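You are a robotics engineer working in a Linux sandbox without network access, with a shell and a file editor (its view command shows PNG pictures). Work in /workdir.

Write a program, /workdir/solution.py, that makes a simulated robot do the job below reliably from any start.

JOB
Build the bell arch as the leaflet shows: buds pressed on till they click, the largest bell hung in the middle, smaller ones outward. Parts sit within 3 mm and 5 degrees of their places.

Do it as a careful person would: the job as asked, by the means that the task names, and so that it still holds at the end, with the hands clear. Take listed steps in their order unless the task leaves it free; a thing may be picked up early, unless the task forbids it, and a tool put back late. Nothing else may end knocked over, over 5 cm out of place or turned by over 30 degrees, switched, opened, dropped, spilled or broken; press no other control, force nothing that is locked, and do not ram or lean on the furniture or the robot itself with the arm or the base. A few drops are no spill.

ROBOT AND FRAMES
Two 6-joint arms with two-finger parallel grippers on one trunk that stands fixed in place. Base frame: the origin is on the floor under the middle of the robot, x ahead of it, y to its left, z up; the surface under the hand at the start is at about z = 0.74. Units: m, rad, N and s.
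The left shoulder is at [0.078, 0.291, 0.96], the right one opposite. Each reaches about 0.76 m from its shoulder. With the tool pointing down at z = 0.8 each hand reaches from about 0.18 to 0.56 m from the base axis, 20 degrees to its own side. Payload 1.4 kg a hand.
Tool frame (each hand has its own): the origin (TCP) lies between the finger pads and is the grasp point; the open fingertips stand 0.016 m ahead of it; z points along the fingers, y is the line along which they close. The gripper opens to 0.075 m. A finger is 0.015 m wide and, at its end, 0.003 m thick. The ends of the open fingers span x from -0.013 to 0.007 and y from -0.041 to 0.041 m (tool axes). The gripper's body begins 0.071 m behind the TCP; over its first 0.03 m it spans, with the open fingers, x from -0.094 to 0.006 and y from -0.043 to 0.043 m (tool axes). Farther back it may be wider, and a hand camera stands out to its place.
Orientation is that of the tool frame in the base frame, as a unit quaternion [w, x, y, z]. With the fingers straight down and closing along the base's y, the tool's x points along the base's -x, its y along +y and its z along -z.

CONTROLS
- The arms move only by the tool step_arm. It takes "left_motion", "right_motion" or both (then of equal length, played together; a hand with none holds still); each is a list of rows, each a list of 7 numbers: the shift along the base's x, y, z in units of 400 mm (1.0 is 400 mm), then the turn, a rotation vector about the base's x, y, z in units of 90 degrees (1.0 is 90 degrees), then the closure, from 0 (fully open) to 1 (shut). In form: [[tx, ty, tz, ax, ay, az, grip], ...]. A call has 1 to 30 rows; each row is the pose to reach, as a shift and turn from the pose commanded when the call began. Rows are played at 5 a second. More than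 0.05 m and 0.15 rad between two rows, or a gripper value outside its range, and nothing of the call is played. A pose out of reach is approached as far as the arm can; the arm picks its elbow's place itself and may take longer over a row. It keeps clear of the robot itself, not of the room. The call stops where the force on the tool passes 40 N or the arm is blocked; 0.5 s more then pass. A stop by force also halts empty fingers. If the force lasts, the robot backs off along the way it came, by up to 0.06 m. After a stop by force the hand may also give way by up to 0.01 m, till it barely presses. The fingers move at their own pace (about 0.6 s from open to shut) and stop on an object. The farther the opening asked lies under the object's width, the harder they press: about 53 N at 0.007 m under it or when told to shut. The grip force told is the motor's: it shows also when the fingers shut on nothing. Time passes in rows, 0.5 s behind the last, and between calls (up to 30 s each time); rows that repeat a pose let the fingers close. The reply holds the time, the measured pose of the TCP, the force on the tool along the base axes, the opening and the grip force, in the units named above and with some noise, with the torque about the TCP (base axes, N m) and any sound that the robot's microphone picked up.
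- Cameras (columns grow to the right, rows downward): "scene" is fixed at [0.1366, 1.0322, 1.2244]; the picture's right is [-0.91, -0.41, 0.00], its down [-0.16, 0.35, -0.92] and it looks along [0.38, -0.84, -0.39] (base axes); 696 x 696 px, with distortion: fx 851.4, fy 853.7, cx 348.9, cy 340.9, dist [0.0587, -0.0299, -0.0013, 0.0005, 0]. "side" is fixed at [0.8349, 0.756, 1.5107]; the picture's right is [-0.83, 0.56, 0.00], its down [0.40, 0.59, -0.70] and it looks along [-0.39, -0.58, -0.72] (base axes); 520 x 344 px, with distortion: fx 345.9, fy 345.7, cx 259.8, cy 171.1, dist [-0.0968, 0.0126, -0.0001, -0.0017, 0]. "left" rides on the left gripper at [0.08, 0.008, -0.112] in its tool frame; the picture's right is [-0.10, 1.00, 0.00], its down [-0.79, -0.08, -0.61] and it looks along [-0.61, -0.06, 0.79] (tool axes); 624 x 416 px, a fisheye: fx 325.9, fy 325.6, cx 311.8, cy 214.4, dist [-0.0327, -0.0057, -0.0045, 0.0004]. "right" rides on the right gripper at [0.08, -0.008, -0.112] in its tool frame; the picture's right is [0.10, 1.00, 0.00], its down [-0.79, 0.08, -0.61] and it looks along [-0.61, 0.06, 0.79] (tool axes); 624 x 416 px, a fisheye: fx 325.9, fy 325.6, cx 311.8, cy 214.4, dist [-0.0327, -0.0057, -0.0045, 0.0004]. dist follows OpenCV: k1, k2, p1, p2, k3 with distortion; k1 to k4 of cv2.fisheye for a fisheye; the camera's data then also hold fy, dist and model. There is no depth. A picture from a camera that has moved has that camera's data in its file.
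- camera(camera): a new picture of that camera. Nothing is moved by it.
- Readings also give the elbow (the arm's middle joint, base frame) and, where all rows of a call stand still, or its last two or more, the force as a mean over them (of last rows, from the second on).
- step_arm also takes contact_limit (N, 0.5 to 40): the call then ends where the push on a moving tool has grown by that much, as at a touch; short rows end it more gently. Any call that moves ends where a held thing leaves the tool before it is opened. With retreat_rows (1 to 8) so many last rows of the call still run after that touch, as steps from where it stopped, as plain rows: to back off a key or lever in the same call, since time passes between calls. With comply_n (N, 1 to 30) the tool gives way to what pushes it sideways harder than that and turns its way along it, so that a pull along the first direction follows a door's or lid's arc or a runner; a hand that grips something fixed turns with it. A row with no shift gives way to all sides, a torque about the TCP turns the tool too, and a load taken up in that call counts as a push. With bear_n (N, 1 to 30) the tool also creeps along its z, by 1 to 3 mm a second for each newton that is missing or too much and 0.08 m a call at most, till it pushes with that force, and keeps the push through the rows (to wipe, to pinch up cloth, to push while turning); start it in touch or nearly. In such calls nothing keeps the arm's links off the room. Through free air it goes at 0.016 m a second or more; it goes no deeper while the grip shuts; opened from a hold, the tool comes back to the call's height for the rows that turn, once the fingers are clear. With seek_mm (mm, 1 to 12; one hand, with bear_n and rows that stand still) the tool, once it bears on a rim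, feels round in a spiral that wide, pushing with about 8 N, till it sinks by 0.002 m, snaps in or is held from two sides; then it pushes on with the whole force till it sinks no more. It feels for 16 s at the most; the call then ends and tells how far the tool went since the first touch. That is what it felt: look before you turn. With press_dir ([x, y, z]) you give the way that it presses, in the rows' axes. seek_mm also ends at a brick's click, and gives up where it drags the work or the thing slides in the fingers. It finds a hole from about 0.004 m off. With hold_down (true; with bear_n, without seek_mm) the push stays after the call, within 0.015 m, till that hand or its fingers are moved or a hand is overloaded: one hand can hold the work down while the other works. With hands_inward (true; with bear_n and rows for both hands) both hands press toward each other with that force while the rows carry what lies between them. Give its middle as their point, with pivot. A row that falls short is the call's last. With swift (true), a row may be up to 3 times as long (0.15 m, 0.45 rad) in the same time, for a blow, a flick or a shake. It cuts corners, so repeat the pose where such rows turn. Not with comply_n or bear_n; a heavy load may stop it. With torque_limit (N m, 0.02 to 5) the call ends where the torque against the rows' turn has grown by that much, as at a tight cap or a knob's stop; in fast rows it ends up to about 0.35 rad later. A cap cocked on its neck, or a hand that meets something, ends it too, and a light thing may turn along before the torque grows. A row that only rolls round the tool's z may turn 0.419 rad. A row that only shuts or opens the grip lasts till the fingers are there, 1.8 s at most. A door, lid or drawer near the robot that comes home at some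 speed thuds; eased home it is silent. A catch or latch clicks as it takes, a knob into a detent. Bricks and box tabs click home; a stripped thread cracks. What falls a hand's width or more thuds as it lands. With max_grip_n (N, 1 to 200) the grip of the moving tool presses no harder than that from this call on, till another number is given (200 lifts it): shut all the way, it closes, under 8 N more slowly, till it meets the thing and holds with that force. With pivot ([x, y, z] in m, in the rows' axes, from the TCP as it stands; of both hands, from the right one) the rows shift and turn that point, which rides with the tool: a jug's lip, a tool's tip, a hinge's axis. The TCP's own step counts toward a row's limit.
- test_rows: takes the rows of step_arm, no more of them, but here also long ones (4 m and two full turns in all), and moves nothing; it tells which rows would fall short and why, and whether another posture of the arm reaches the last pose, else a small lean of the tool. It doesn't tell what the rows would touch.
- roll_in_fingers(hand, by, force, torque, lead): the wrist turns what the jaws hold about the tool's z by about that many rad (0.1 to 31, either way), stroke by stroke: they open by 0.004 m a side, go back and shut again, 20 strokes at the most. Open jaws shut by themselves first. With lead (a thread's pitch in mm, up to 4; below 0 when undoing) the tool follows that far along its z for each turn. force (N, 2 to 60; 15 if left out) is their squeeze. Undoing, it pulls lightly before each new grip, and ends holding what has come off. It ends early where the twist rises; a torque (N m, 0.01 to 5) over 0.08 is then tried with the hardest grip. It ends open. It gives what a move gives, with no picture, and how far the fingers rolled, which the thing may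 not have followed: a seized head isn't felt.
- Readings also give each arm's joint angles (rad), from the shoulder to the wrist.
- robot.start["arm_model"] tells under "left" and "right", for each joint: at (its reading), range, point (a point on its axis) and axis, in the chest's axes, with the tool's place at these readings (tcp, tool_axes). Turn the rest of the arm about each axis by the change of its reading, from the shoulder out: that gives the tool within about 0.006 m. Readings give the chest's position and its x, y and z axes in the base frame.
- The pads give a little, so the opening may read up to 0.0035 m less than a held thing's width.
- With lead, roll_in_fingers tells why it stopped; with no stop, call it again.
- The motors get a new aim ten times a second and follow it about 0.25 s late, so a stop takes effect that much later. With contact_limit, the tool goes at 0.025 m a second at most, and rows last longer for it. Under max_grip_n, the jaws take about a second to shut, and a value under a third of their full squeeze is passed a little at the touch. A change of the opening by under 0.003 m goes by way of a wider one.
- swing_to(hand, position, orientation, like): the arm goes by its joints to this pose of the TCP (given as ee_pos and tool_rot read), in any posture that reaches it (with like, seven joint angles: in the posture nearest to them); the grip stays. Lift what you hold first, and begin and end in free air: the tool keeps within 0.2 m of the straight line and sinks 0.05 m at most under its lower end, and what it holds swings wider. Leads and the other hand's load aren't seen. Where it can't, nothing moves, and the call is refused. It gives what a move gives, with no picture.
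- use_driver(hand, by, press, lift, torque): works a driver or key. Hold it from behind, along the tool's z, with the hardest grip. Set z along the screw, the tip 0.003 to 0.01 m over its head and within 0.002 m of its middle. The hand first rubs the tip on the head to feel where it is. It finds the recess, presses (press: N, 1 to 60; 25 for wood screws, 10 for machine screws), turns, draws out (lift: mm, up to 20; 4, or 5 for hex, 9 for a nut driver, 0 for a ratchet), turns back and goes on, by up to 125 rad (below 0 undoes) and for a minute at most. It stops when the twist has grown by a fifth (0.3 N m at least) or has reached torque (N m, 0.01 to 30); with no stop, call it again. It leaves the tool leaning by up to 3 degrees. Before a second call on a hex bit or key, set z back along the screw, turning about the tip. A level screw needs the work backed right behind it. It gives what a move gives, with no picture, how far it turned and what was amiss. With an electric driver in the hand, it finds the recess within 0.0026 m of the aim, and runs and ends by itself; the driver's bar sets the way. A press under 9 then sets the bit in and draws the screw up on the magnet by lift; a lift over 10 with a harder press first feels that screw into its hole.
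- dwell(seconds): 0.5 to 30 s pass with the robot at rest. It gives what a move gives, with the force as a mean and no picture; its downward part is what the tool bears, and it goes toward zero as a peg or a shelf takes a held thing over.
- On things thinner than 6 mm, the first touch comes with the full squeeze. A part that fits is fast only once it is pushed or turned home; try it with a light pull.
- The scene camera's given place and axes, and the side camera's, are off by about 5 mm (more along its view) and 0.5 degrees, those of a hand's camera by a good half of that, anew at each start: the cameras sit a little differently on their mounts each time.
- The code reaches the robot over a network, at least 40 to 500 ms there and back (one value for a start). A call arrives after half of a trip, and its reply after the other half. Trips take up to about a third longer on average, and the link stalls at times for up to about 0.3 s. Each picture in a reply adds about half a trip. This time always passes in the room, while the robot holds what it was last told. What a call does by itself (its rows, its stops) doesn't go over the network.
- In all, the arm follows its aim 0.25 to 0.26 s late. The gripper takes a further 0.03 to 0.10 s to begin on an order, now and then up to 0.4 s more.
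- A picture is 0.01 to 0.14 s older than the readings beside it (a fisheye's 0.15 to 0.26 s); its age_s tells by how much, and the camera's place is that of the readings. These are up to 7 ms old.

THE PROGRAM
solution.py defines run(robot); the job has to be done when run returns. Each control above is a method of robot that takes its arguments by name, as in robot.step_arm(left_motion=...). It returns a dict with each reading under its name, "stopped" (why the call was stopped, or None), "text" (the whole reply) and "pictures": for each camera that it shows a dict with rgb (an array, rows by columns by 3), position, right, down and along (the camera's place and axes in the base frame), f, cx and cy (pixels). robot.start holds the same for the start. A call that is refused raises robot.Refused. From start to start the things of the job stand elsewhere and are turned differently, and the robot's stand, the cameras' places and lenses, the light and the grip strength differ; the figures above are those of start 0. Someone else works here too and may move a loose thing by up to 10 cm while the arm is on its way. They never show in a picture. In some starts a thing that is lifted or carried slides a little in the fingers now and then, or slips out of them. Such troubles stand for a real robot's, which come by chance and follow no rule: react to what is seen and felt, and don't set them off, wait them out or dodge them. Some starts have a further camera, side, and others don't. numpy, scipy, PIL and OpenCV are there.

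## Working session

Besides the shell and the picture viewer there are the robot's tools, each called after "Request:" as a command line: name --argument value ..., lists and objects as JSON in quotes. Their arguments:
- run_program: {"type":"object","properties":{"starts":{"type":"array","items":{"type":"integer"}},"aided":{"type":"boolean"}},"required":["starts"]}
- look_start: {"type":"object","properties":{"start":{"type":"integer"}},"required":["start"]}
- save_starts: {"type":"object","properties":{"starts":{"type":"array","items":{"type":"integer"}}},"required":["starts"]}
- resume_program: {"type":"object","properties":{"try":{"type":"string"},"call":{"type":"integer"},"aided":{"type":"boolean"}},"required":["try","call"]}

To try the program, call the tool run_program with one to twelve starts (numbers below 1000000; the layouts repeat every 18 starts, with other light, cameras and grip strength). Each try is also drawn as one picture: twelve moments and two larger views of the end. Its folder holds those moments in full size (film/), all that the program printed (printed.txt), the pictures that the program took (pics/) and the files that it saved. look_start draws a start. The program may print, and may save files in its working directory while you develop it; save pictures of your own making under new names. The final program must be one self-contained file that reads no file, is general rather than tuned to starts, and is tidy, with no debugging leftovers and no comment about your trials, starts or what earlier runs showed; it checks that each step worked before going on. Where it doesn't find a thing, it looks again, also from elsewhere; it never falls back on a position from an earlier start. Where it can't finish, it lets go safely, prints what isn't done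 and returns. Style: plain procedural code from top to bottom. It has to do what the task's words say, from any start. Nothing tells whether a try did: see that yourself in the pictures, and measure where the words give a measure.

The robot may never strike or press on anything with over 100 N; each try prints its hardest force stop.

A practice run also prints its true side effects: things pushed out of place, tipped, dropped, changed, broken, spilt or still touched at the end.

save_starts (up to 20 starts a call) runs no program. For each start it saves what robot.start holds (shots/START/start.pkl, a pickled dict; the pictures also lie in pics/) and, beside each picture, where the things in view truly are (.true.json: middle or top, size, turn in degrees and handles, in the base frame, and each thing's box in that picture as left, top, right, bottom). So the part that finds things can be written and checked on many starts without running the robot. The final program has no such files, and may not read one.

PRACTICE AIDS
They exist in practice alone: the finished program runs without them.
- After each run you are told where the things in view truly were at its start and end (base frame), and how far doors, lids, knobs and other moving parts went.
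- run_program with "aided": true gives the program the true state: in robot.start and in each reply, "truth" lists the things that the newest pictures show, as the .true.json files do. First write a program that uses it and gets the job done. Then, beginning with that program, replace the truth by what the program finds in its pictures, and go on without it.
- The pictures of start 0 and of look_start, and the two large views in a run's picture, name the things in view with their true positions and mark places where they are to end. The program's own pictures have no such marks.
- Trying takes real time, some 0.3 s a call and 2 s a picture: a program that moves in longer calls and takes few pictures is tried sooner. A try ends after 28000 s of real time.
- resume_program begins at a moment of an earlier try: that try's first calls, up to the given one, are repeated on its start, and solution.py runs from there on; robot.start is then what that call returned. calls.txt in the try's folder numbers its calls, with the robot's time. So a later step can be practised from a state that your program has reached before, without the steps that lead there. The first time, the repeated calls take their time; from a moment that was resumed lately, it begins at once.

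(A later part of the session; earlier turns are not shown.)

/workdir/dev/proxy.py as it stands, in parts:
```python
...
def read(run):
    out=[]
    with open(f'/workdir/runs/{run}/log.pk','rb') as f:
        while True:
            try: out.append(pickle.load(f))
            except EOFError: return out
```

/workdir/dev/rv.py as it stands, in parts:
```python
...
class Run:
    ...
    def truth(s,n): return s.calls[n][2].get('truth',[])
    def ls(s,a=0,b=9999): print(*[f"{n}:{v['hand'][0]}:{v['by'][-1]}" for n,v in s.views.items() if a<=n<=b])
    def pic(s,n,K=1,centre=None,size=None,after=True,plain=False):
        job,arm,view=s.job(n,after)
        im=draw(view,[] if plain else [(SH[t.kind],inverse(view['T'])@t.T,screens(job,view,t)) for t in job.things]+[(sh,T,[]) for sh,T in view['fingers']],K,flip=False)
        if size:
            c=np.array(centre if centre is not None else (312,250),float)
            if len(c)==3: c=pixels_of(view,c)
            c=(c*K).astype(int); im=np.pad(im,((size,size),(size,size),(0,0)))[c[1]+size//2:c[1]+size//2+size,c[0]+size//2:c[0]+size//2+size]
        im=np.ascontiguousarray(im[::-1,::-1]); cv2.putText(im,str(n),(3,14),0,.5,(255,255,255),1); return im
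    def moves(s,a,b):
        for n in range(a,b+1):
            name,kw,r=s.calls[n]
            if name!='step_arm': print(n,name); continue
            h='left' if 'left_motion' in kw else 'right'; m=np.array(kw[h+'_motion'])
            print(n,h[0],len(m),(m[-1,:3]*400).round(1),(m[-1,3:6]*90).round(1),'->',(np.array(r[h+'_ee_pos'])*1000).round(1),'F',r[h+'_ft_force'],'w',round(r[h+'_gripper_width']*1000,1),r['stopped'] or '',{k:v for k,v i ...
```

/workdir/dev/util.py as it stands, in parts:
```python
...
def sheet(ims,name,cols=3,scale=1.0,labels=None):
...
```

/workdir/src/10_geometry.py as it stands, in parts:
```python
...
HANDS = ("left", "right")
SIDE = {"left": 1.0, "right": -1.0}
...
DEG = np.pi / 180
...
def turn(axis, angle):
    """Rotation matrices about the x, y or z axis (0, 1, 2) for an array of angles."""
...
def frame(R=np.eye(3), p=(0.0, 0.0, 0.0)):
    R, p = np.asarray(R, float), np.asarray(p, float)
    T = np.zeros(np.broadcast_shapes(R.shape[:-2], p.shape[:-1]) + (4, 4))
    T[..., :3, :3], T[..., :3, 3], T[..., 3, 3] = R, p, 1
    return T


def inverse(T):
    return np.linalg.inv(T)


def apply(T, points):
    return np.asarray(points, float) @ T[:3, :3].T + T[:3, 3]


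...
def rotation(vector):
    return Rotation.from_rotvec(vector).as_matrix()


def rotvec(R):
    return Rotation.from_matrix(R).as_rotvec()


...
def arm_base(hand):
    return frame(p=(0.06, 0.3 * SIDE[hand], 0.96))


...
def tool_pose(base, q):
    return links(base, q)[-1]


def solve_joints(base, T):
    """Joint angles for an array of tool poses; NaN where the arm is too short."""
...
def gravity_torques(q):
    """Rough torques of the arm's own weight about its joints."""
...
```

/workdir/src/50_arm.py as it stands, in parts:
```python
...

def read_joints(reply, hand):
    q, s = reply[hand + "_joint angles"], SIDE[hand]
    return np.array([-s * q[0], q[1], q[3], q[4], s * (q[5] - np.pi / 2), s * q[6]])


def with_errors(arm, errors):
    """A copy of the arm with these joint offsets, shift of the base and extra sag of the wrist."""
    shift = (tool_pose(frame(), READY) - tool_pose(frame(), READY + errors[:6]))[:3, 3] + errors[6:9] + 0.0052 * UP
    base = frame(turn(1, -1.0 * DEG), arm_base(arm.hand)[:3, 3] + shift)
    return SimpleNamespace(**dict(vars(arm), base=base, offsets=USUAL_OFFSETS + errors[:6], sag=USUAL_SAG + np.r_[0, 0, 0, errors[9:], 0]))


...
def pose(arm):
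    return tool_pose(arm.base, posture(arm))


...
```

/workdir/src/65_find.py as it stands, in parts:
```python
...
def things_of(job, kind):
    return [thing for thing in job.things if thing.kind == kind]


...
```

```bash
cd /workdir && python - <<'E'
p='src/50_arm.py'; s=open(p).read()
a=s.index("def read_joints"); b=s.index("def with_errors")
s=s[:a]+'''def slopes(base, q, point=(0.0, 0.0, 0.0)):
    """How a point of the tool shifts and how the tool turns with each joint."""
    now, near = tool_pose(base, q), tool_pose(base, q + 1e-4 * np.eye(6))
    return np.c_[near[:, :3, :3] @ point + near[:, :3, 3] - apply(now, point), rotvec(near[:, :3, :3] @ now[:3, :3].T)].T / 1e-4


def misfit(T, aim, point=(0.0, 0.0, 0.0)):
    return np.r_[apply(aim, point) - apply(T, point), rotvec(aim[:3, :3] @ T[:3, :3].T)]


def read_joints(reply, hand):
    """The joint angles, whose own readings are coarse, refined by the reading of the tool's pose."""
    q, s = reply[hand + "_joint angles"], SIDE[hand]
    q = np.array([-s * q[0], q[1], q[3], q[4], s * (q[5] - np.pi / 2), s * q[6]])
    T = frame(Rotation.from_quat(np.roll(reply[hand + "_tool_rot"], -1)).as_matrix(), reply[hand + "_ee_pos"])
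    weights = np.repeat([12.0, 1.0], 3)
    slope = weights[:, None] * slopes(arm_base(hand), q)
    return q + np.linalg.solve(slope.T @ slope + np.eye(6), slope.T @ (weights * misfit(tool_pose(arm_base(hand), q), T)))


'''+s[b:]
open(p,'w').write(s)
E
cd dev; cat > t32.py <<'E'
from rv import *
def lags(name,h,stopat=9999):
    L=read(name); base=arm_base(h); q=read_joints(L[0][2],h); T=tool_pose(base,q); out=[]; c0=q
    for e in L[1:]:
        if e[0]!='step_arm' or h+'_motion' not in e[1]: continue
        kw,r=e[1:]
        if r['stopped'] or 'bear_n' in kw or any(' hand ' in k for k in r): break
        M=np.array(kw[h+'_motion']); Ts=frame(rotation(M[:,3:6]*np.pi/2)@T[:3,:3],T[:3,3]+M[:,:3]*.4); C=np.vstack([c0,solve_joints(base,Ts)]); T=Ts[-1]; q1=read_joints(r,h); c0=C[-1]
        mono=np.abs(np.diff(C,axis=0)[1:].sum(0))>.95*np.abs(np.diff(C,axis=0)[1:]).sum(0)-1e-3
        out.append(np.r_[q1-q,C[-1]-q1,gravity_torques(q1),mono,len(M)]); q=q1
    return np.array(out)
if __name__=='__main__':
  import matplotlib; matplotlib.use('Agg'); import matplotlib.pyplot as P
E
python - <<'E'
import sys; sys.path.insert(0,'.')
exec(open('t32.py').read().split("if __name__")[0])
for name in ['007_start15','007_start9','004_start9','004_start1','004_start17','004_start15','004_start5']:
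  for h in HANDS:
    A=lags(name,h)
    if len(A)<12: continue
    s=f'{name} {h[0]} {len(A):3d}'
    for j in range(6):
        dq,lag,tau,mono=A[:,j]/DEG,A[:,6+j]/DEG,A[:,12+j],A[:,18+j]>0
        k=(np.abs(dq)>.25)&mono
        X=np.c_[np.ones(k.sum()),np.sign(dq[k])]
        if k.sum()<5: s+=' | ---'; continue
        c=np.linalg.lstsq(X,lag[k],rcond=None)[0]; s+=f' | {c[0]:5.2f} F{c[1]:.2f} s{np.std(lag[k]-X@c):.2f}'
    print(s)
R=Run('007_start15'); np.set_printoptions(precision=6); print({k:v for k,v in R.calls[31][2]['pictures']['left'].items() if k in('position','right','along')})
E
```

```text
007_start15 l  61 |  0.05 F0.30 s0.14 | -0.14 F1.39 s0.34 | -0.17 F0.88 s0.29 | -0.20 F0.79 s0.36 | -0.04 F0.67 s0.14 | -0.03 F0.71 s0.25
007_start15 r 157 |  0.02 F0.26 s0.10 | -0.05 F1.19 s0.44 | -0.31 F0.95 s0.46 | -0.11 F0.90 s0.64 |  0.07 F0.65 s0.18 | -0.01 F0.68 s0.12
007_start9 l  63 |  0.12 F0.35 s0.10 | -0.07 F1.15 s0.29 | -0.06 F1.05 s0.50 | -0.26 F0.90 s0.50 | -0.04 F0.71 s0.11 | -0.05 F0.66 s0.21
007_start9 r  37 | -0.02 F0.44 s0.12 | -0.10 F1.17 s0.29 | -0.08 F1.07 s0.25 | -0.17 F0.67 s0.34 |  0.03 F0.79 s0.18 |  0.04 F0.83 s0.18
004_start9 l  53 | -5.87 F-1.36 s4.28 |  8.81 F2.56 s3.39 |  4.84 F-0.39 s10.27 |  0.95 F-1.57 s3.02 | -1.65 F-4.23 s5.22 | -20.36 F0.15 s2.00
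004_start9 r  51 | 34.62 F-7.62 s10.48 | 16.86 F1.19 s0.60 | -9.20 F3.69 s17.69 |  2.56 F-2.09 s7.28 |  0.21 F-2.38 s9.26 | -11.21 F-0.70 s6.22
004_start1 r  12 | 39.34 F-2.36 s9.16 | --- | --- | --- | -1.29 F-11.78 s15.45 | -14.48 F2.07 s11.63
004_start15 l  13 | -5.94 F-4.47 s1.36 | 14.94 F0.87 s8.15 | --- | --- |  2.00 F-7.75 s12.02 | -21.16 F0.21 s3.54
004_start15 r  15 | 22.74 F-8.99 s8.61 | --- | --- | --- |  4.60 F-13.19 s10.24 |  5.89 F-4.97 s7.97
004_start5 l  16 | --- |  5.39 F-2.26 s4.40 |  7.30 F-0.83 s11.02 | -7.65 F-1.02 s15.09 |  7.55 F-0.29 s10.37 | -26.34 F-1.66 s4.22
004_start5 r  13 | --- | --- | --- | --- | -5.77 F-4.82 s7.73 | -2.71 F-0.23 s11.95
{'position': array([0.3813, 0.4249, 1.0747]), 'right': array([-0.1433,  0.9896,  0.0129]), 'along': array([ 0.8349,  0.1278, -0.5354])}
```

```bash
cd /workdir/dev && python - <<'E'
from rv import *
R=Run('007_start15')
sheet([R.pic(n,2,(312,190),420) for n in (596,604,608,666,670,689,692,696)]+[R.pic(692,2,(312,190),420,plain=True)],'a',3,1)
R.moves(601,608)
E
```

```text
601 camera
602 l 5 [1.7 3.6 5.4] [0.5 0.3 6.2] -> [434.1  49.7 939. ] F [-3.2, 4.9, -2.2] w 21.1   
603 l 4 [ 2.  -8.7 -1.2] [-2.3  0.  -0.7] -> [433.9  48.2 937.3] F [-4.9, 4.6, -1.1] w 21.1   
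604 camera
605 l 12 [ 27.4   6.1 -12.8] [ 0.9 -0.3  1. ] -> [458.7  47.5 924.4] F [-5.4, 3.9, -2.0] w 21.1   
606 l 1 [-0.  0. -0.] [0. 0. 0.] -> [458.1  46.8 925. ] F [-0.2, 0.6, -0.1] w 40.2   {'max_grip_n': 200}
607 l 5 [-27.7   2.9  37.2] [1.  1.1 0.1] -> [438.5  50.  943.6] F [0.0, 1.2, -2.6] w 40.2   
608 camera
```

View /workdir/tmp/a.png

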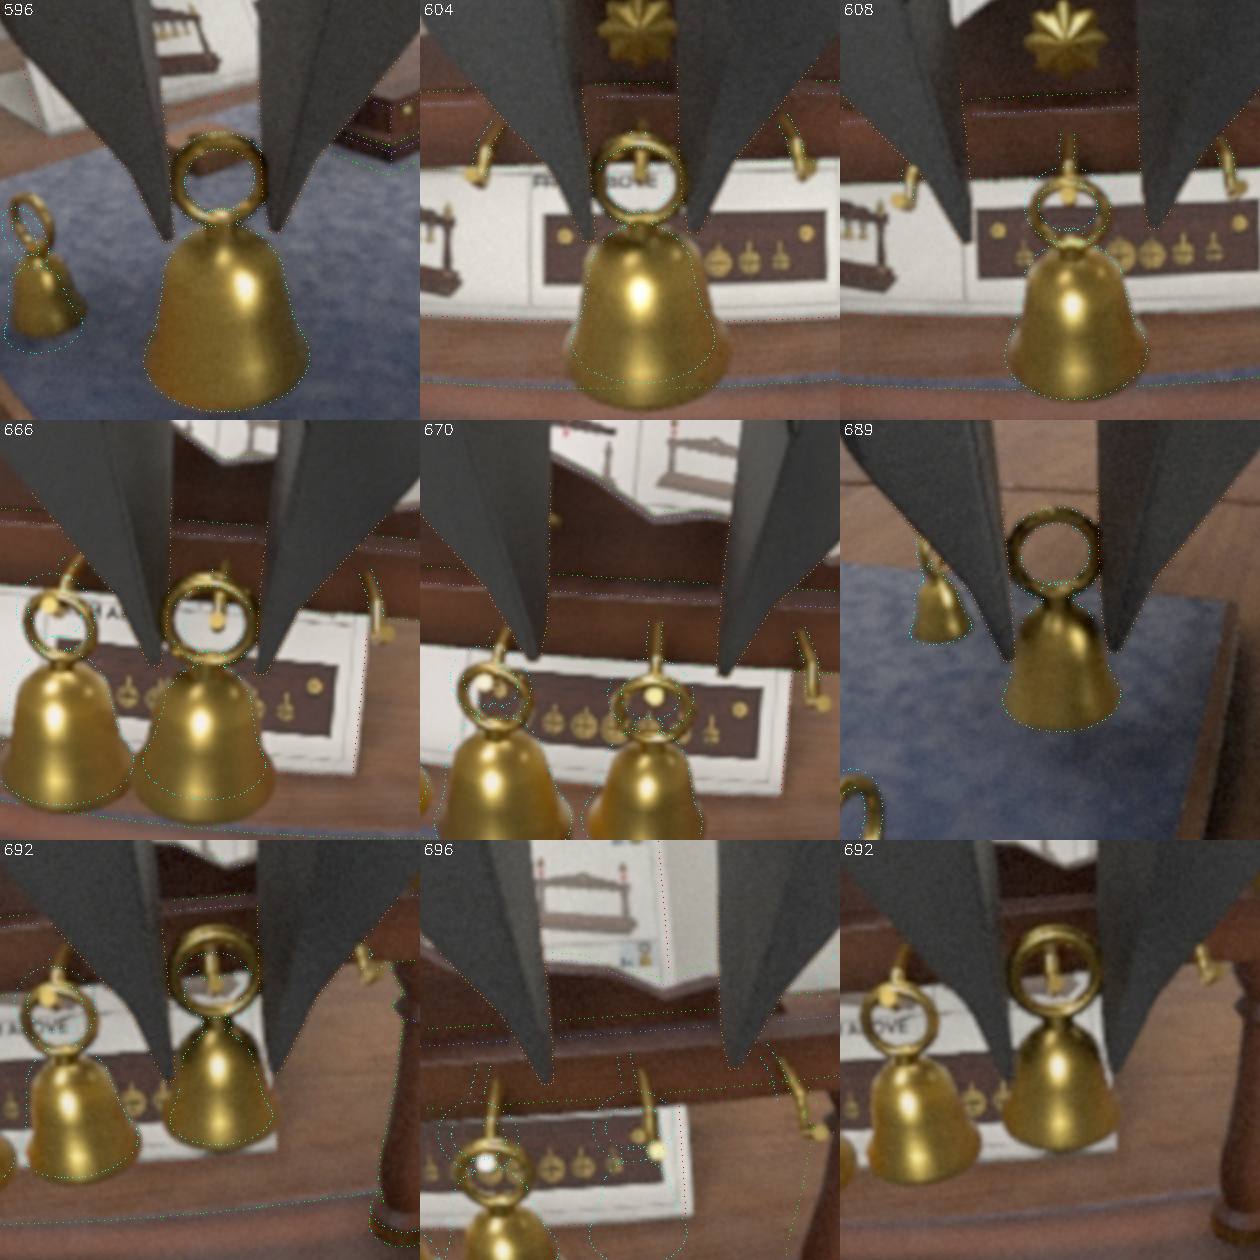

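```bash
cd /workdir/dev && cat >> rv.py <<'E'
def history(R,names,a=0,b=9999):
    seen={}
    for n in sorted(R.views):
        for t in R.truth(n):
            if any(k in t['name'] for k in names) and a<=n<=b:
                key=(t['name'],tuple(t['centre']),t.get('tilt'))
                if key not in seen: seen[key]=n; print(n,t['name'][-8:],[round(v*1000) for v in t['centre']],t['yaw'],t.get('tilt'),end=' | ')
    print()
E
python - <<'E'
from rv import *
R=Run('007_start15')
history(R,['post'],90,700); history(R,['lintel'],440); history(R,['bud'],510); history(R,['plinth'])
R.moves(460,469)
E
```

```text
95 ned post [505, 211, 863] -67.0 1 | 95 ned post [415, -351, 847] 117.0 0 | 97 ned post [503, 212, 863] -67.0 2 | 100 ned post [506, 211, 862] -67.0 0 | 114 ned post [413, -350, 876] 117.0 1 | 118 ned post [493, -121, 914] 162.0 0 | 124 ned post [496, -119, 913] 162.0 1 | 130 ned post [498, -119, 888] 162.0 1 | 136 ned post [496, -119, 884] 162.0 0 | 153 ned post [501, -118, 888] 161.0 0 | 156 ned post [497, -118, 885] 161.0 0 | 158 ned post [497, -118, 886] 161.0 0 | 167 ned post [495, -120, 886] 161.0 0 | 173 ned post [494, -120, 883] 161.0 0 | 177 ned post [496, -119, 885] 161.0 0 | 185 ned post [495, -117, 887] 161.0 0 | 189 ned post [496, -118, 885] 161.0 0 | 194 ned post [495, -117, 886] 161.0 0 | 203 ned post [495, -120, 882] 161.0 1 | 215 ned post [496, -118, 886] 161.0 0 | 219 ned post [498, -118, 886] 160.0 0 | 225 ned post [497, -119, 880] 160.0 0 | 238 ned post [494, -119, 891] 160.0 1 | 244 ned post [494, -120, 884] 160.0 0 | 250 ned post [494, -120, 885] 160.0 0 | 263 ned post [496, -118, 881] 160.0 0 | 269 ned post [496, -117, 887] 160.0 1 | 275 ned post [496, -117, 886] 160.0 1 | 279 ned post [496, -118, 863] 160.0 0 | 281 ned post [495, -118, 863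] 160.0 1 | 284 ned post [497, -118, 862] 161.0 0 | 350 ned post [506, 212, 863] -67.0 1 | 464 ned post [510, 212, 863] -68.0 3 | 464 ned post [499, -118, 863] 160.0 2 | 466 ned post [511, 214, 863] -68.0 4 | 466 ned post [500, -116, 863] 160.0 3 | 469 ned post [507, 212, 862] -67.0 0 | 505 ned post [497, -118, 863] 161.0 0 | 520 ned post [507, 212, 863] -67.0 0 | 520 ned post [497, -118, 863] 160.0 1 | 524 ned post [512, 216, 863] -66.0 5 | 524 ned post [505, -113, 864] 161.0 7 | 530 ned post [494, -119, 862] 163.0 0 | 557 ned post [506, 211, 863] -65.0 0 | 577 ned post [507, 210, 863] -65.0 1 | 577 ned post [494, -119, 863] 163.0 0 | 581 ned post [510, 208, 863] -63.0 3 | 581 ned post [498, -121, 863] 163.0 3 | 584 ned post [495, -119, 863] 163.0 0 | 587 ned post [495, -119, 862] 163.0 0 | 696 ned post [502, 211, 863] -63.0 3 | 696 ned post [491, -119, 863] 163.0 3 | 
444 lintel [484, 49, 989] -92.0 2 | 450 lintel [483, 47, 985] -92.0 2 | 456 lintel [483, 46, 986] -92.0 2 | 464 lintel [487, 48, 951] -92.0 1 | 466 lintel [490, 52, 951] -92.0 1 | 469 lintel [482, 48, 950] -92.0 0 | 520 lintel [483, 48, 950] -92.0 0 | 524 lintel [497, 56, 953] -91.0 5 | 530 lintel [481, 47, 950] -92.0 0 | 577 lintel [483, 46, 951] -92.0 1 | 581 lintel [489, 42, 952] -92.0 3 | 584 lintel [479, 46, 950] -92.0 1 | 587 lintel [481, 46, 950] -92.0 0 | 641 lintel [480, 46, 949] -92.0 3 | 689 lintel [480, 46, 949] -92.0 4 | 696 lintel [472, 46, 949] -92.0 6 | 
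511 rass bud [476, 345, 778] -128.0 0 | 511 rass bud [497, -116, 976] 108.0 2 | 517 rass bud [497, -117, 974] 107.0 2 | 520 rass bud [498, -117, 961] 107.0 1 | 524 rass bud [513, -109, 964] 105.0 5 | 527 rass bud [497, -118, 962] 97.0 0 | 530 rass bud [495, -119, 962] 97.0 0 | 544 rass bud [468, 344, 801] -128.0 2 | 547 rass bud [507, 219, 974] 171.0 2 | 551 rass bud [507, 210, 979] 170.0 1 | 557 rass bud [505, 210, 971] 169.0 2 | 563 rass bud [507, 210, 972] 169.0 2 | 569 rass bud [507, 210, 977] 170.0 2 | 577 rass bud [509, 209, 961] 170.0 1 | 577 rass bud [495, -120, 962] 97.0 0 | 581 rass bud [514, 205, 961] 175.0 3 | 581 rass bud [502, -124, 962] 96.0 3 | 584 rass bud [503, 211, 962] 174.0 1 | 587 rass bud [506, 211, 962] -167.0 0 | 696 rass bud [497, 211, 962] -167.0 3 | 696 rass bud [486, -119, 962] 97.0 3 | 
2 d plinth [483, 47, 775] -92.0 0 | 524 d plinth [484, 47, 775] -92.0 0 | 530 d plinth [482, 47, 775] -92.0 0 | 
460 r 4 [ -9.8  -8.1 -14.5] [-2.3  2.8  0.2] -> [463.1  27.8 979.3] F [2.3, 3.3, 0.0] w 46.7   
461 r 4 [ 4.4  4.2 11. ] [ 1.3 -1.3  0. ] -> [463.2  27.7 981.1] F [-2.8, -2.9, -6.0] w 46.7   
462 r 7 [ -1.5   4.  -18.2] [-0.9 -1.1  0. ] -> [462.6  31.4 970.3] F [4.4, 4.2, 1.1] w 46.7   
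463 r 12 [ -0.2   0.3 -45.3] [-1.2  1.3  0. ] -> [466.1  33.  942. ] F [2.7, 2.9, 2.4] w 46.7   
464 camera
465 r 12 [3.5 1.1 3.2] [ 0.1 -1.  -0.5] -> [470.4  35.6 941. ] F [1.4, 4.1, 7.4] w 46.7   {'bear_n': 8, 'press_dir': [0, 0, -1]}
466 camera
467 r 1 [-0. -0. -0.] [-0.  0. -0.] -> [471.5  36.7 936.5] F [1.5, 1.4, 1.5] w 64.8   {'max_grip_n': 200}
468 r 5 [-30.    0.4  41. ] [ 0.2 -0.   0. ] -> [441.7  37.7 952.1] F [1.8, -0.6, -2.4] w 64.8   
469 camera
```

```bash
cd /workdir/dev && python - <<'E'
from rv import *
R=Run('007_start15')
ims=[R.pic(n,1,plain=False) for n in (464,469,527,584)]
R.ls(280,470)
sheet(ims,'a',2,1)
E
```

```text
281:r:leave 284:r:leave 287:l:take 290:l:take 299:l:take 301:l:leave 305:l:leave 308:r:take 311:r:take 320:r:take 327:r:line_up 332:r:line_up 338:r:line_up 344:r:line_up 350:r:line_up 356:r:line_up 369:r:line_up 375:r:line_up 381:r:line_up 394:r:line_up 400:r:line_up 406:r:line_up 416:r:line_up 422:r:line_up 426:r:line_up 432:r:line_up 436:r:line_up 437:r:line_up 444:r:line_up 450:r:line_up 456:r:line_up 464:r:leave 466:r:leave 469:r:leave
```

View /workdir/tmp/a.png

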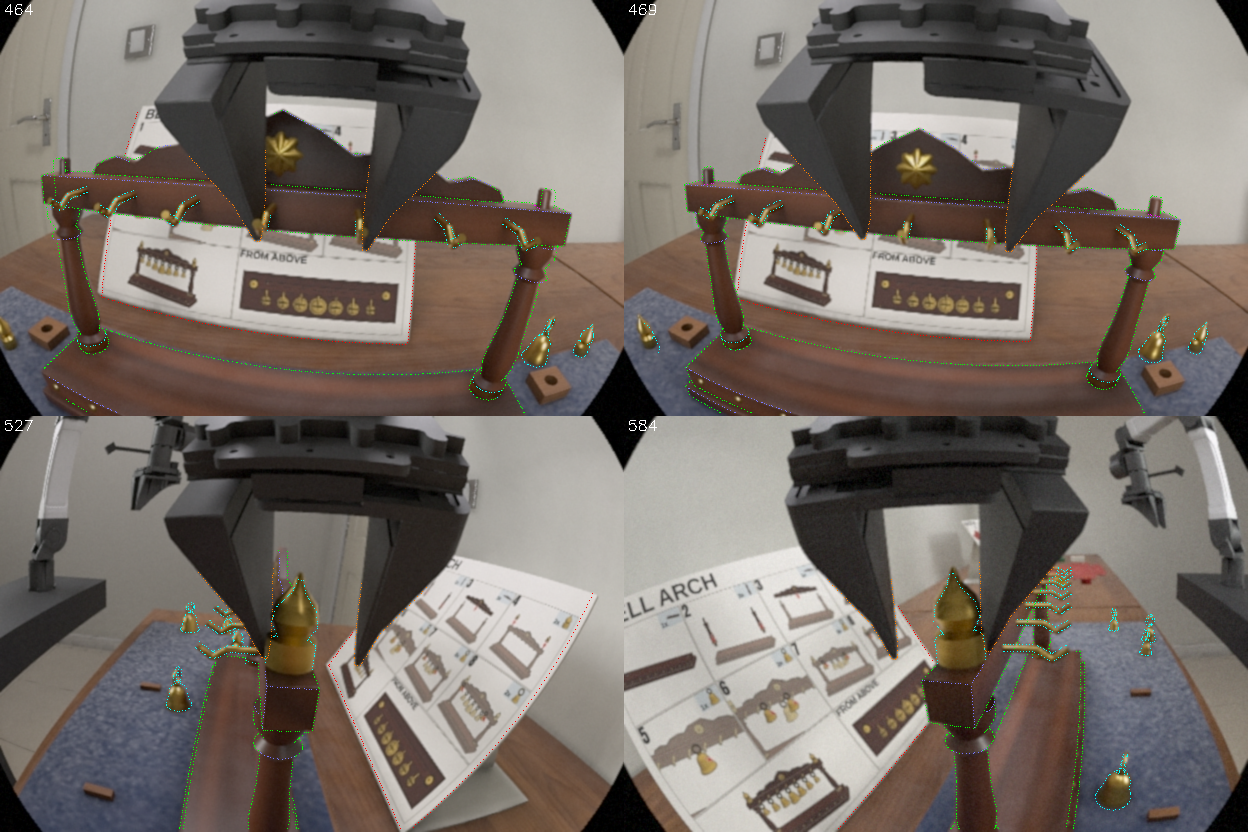

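```bash
cd /workdir
cat dev/shapefit.py; cd dev; python - <<'E'
from rv import *
R=Run('007_start15')
sheet([R.pic(584,5,(250,190),420,plain=True),R.pic(584,5,(250,190),420),R.pic(469,7,(75,200),420,plain=True),R.pic(469,7,(545,232),420,plain=True),R.pic(327,5,(560,200),420,plain=True),R.pic(499,5,(312,200),420,plain=True),R.pic(46,5,(312,90),420,plain=True),R.pic(46,5,(312,90),420),R.pic(64,5,(312,90),420)],'a',3,1)
E
```

```text
from lib import *
from scipy.spatial import cKDTree
def shape_step(groups,maker,theta,prior,theta0,reach=3,width=0.8,skip=(),h=0.15):
    """groups: list of dict(targets=[(view,key,screens)],place,spread,x). maker(theta,grid)->dict key->shape. One Gauss-Newton step on theta with poses eliminated."""
    S=maker(theta,True); D=[maker(theta+h*e*np.minimum(prior,1),False) for e in np.eye(len(theta))]
    H=np.diag(1/prior**2); g=(theta0-theta)/prior**2; ms=[]
    for G in groups:
        r=fit([(v,S[k],sc) for v,k,sc in G['targets']],G['place'],G['spread'],G['x'],reaches=(reach+2,reach)); G['x']=x=r['x']; G['match']=r['match']; ms.append(r['match'])
        sp=np.array(G['spread']); poses=np.array(G['place'](x)); moves=np.array([G['place'](x+s) for s in np.diag(sp*1e-3)])@inverse(poses)
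        tw=np.concatenate([moves[...,:3,3],moves[...,[2,0,1],[1,2,0]]],-1)*1e3
        A=[];B=[];R=[];W=[]
        for i,(v,k,sc) in enumerate(G['targets']):
            m=measure(v,S[k],poses[i],sc,reach)
            if m is None: continue
            w=support(m,np.zeros(len(m['pixels'])),width); tot=w.sum(1); aim=(w*m['offset']).sum(1)/(tot+1e-30); W.append(tot/(tot+0.15)*~np.isin(m['stuff'],skip)); R.append(aim); A.append(m['slope']@tw[:,i].T)
            back=inverse(poses[i]); P=apply(back,m['points']); Ng=m['slope'][:,:3]@back[:3,:3].T; N=unit(Ng); cols=[]
            for j,d in enumerate(D):
                p2,n2,_=outline(d[k],back[:3,3]); dist,idx=cKDTree(np.c_[p2,n2*0.002]).query(np.c_[P,N*0.002])
                cols.append(((p2[idx]-P)*Ng).sum(1)*(dist<0.0012)/(h*min(prior[j],1)))
            B.append(np.array(cols).T)
        if not A: continue
        A,B,R,W=np.vstack(A),np.vstack(B),np.concatenate(R),np.concatenate(W)
        AA=A.T@(W[:,None]*A)+np.eye(len(x)); AB=A.T@(W[:,None]*B)
        H+=B.T@(W[:,None]*B)-AB.T@np.linalg.solve(AA,AB); g+=B.T@(W*R)-AB.T@np.linalg.solve(AA,A.T@(W*R)-x/sp)
    return theta+np.linalg.solve(H,g),np.mean(ms),np.sqrt(np.diag(np.linalg.inv(H)))
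```

View /workdir/tmp/a.png

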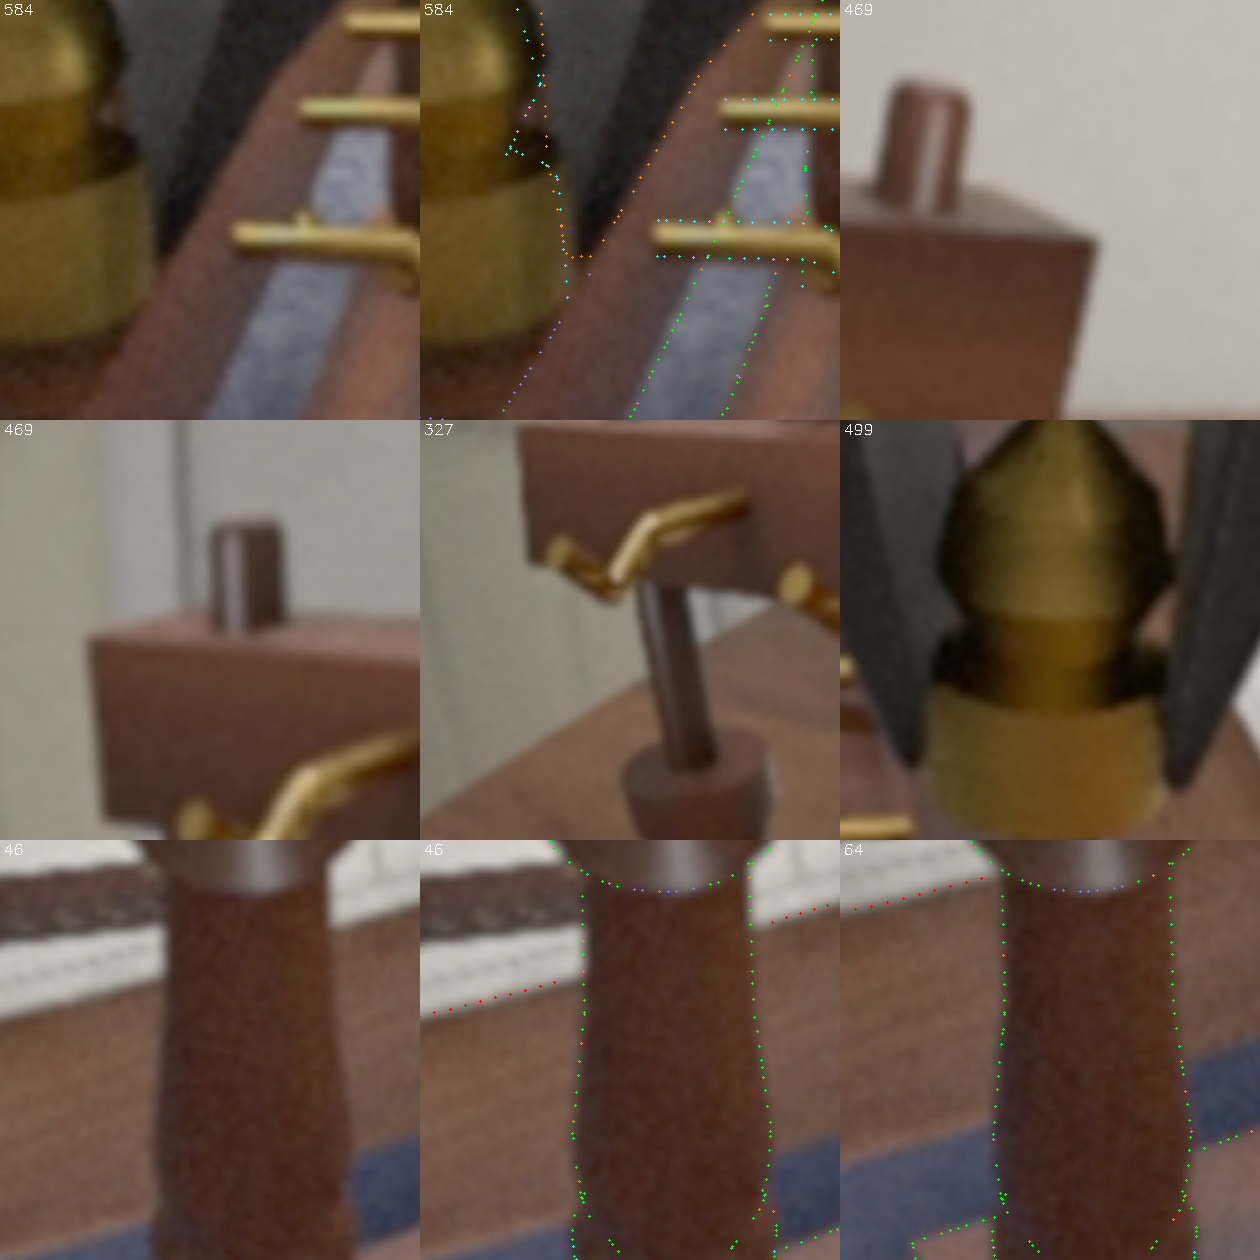

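```bash
cd /workdir/dev && cat > t33.py <<'E'
from rv import *
def true_of(R,n,kind,near):
    c=[(np.linalg.norm(np.array(t['centre'])-near),t) for t in R.truth(n) if kind in t['name']]
    return min(c,key=lambda x:x[0])[1] if c else None
def bias(name,kinds):
  R=Run(name); rows={}
  for n,v in R.views.items():
    if v['by'][-1]!='line_up' or 'after' not in v: continue
    job,arm,view=R.job(n,True)
    if arm.held is None or arm.held.kind not in kinds: continue
    k=arm.held.kind; c={'post':(0,0,.0895),'bud':(0,0,.0205),'lintel':(-.0195,0,.032)}[k]
    p=apply(arm.held.T,c); t=true_of(R,n,k,p); P=things_of(job,'plinth')[0].T; pl=true_of(R,n,'plinth',p)
    if not t or not pl: continue
    e=(p-t['centre'])*1000; side=np.sign(apply(inverse(P),p)[1]) if k!='lintel' else 0
    s=np.array([.018,side*.165,.0175+(0 if k=='post' else .16)]); ea=(apply(P,s+[0,0,.0175])-(np.array(pl['centre'])+turn(2,(pl['yaw']+90)*DEG)@s))*1000
    rows.setdefault((k,side,arm.hand),[]).append(np.r_[e,ea,e-ea,arm.held.match*100,things_of(job,'plinth')[0].match*100])
  for key,r in rows.items(): r=np.array(r); print(name,key,len(r),'held',r.mean(0)[:3],'arch',r.mean(0)[3:6],'rel',r.mean(0)[6:9],'std',r.std(0)[6:9],r.mean(0)[9:].round())
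if __name__=='__main__':
  for a in sys.argv[1:]: bias(a,('post','lintel','bud'))
E
python t33.py 007_start15 007_start9; python - <<'E'
from rv import *
R=Run('007_start9'); R.ls(140,170); R.moves(163,168)
sheet([R.pic(n,1) for n in (39,46,163 if 163 in R.views else 165,max(R.views))],'a',2,1)
E
```

```text
007_start15 ('post', np.float64(1.0), 'left') 8 held [ 0.88 -0.48  0.79] arch [-0.57 -0.17  1.38] rel [ 1.46 -0.31 -0.59] std [0.39 0.43 0.58] [53. 68.]
007_start15 ('post', np.float64(-1.0), 'right') 25 held [0.7  0.93 1.55] arch [0.91 1.   2.01] rel [-0.21 -0.07 -0.46] std [0.39 0.33 0.33] [53. 64.]
007_start15 ('lintel', 0, 'right') 21 held [ 1.84 -0.97  2.49] arch [ 1.27 -0.66  3.53] rel [ 0.57 -0.31 -1.04] std [0.42 0.71 0.37] [51. 64.]
007_start15 ('bud', np.float64(-1.0), 'right') 6 held [0.48 0.97 1.3 ] arch [ 2.15  2.97 -0.82] rel [-1.67 -2.    2.11] std [0.27 0.33 0.24] [67. 50.]
007_start15 ('bud', np.float64(1.0), 'left') 5 held [-0.15 -2.11  1.61] arch [ 1.31 -3.55  0.03] rel [-1.46  1.43  1.58] std [0.54 0.31 0.11] [67. 53.]
007_start9 ('post', np.float64(-1.0), 'right') 5 held [0.52 0.76 0.08] arch [-0.9  -0.05  0.42] rel [ 1.41  0.82 -0.35] std [0.48 0.31 0.27] [54. 66.]
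007_start9 ('post', np.float64(1.0), 'left') 12 held [-0.11 -2.3   1.21] arch [-0.1  -3.44  0.05] rel [-0.    1.14  1.16] std [0.62 0.4  0.73] [56. 65.]
145:l:leave 147:l:leave 150:l:leave 152:l:take 155:l:take 159:l:take 161:l:leave 165:l:leave 167:l:take
163 l 1 [-0.  0. -0.] [0. 0. 0.] -> [378.   85.3 807.7] F [-0.6, -2.2, 3.0] w 25.7   {'max_grip_n': 200}
164 l 5 [ 6.1 -2.4 63. ] [-1.2 -1.5  0.1] -> [378.1  90.1 846.7] F [-1.3, 0.6, -3.0] w 25.7   
165 camera
166 l 21 [-88.2  15.8  -3.6] [-24.4 -16.1  88.3] -> [299.7 105.9 856.2] F [4.2, -2.3, 0.0] w 64.7   
167 camera
168 l 18 [-88.5 381.8 161.8] [-10.2  26.3  42.7] -> [ 208.6  485.5 1019.1] F [-2.5, -4.1, -4.4] w 64.7   Traceback (most recent call last):
  File "<stdin>", line 3, in <module>
  File "/workdir/dev/rv.py", line 25, in pic
    job,arm,view=s.job(n,after)
                 ~~~~~^^^^^^^^^
  File "/workdir/dev/rv.py", line 16, in job
    v=s.views[n]; job=SimpleNamespace(shapes=SH,**copy.deepcopy(v['state'])); arm=job.arms[v['hand']]
      ~~~~~~~^^^
KeyError: 39
```

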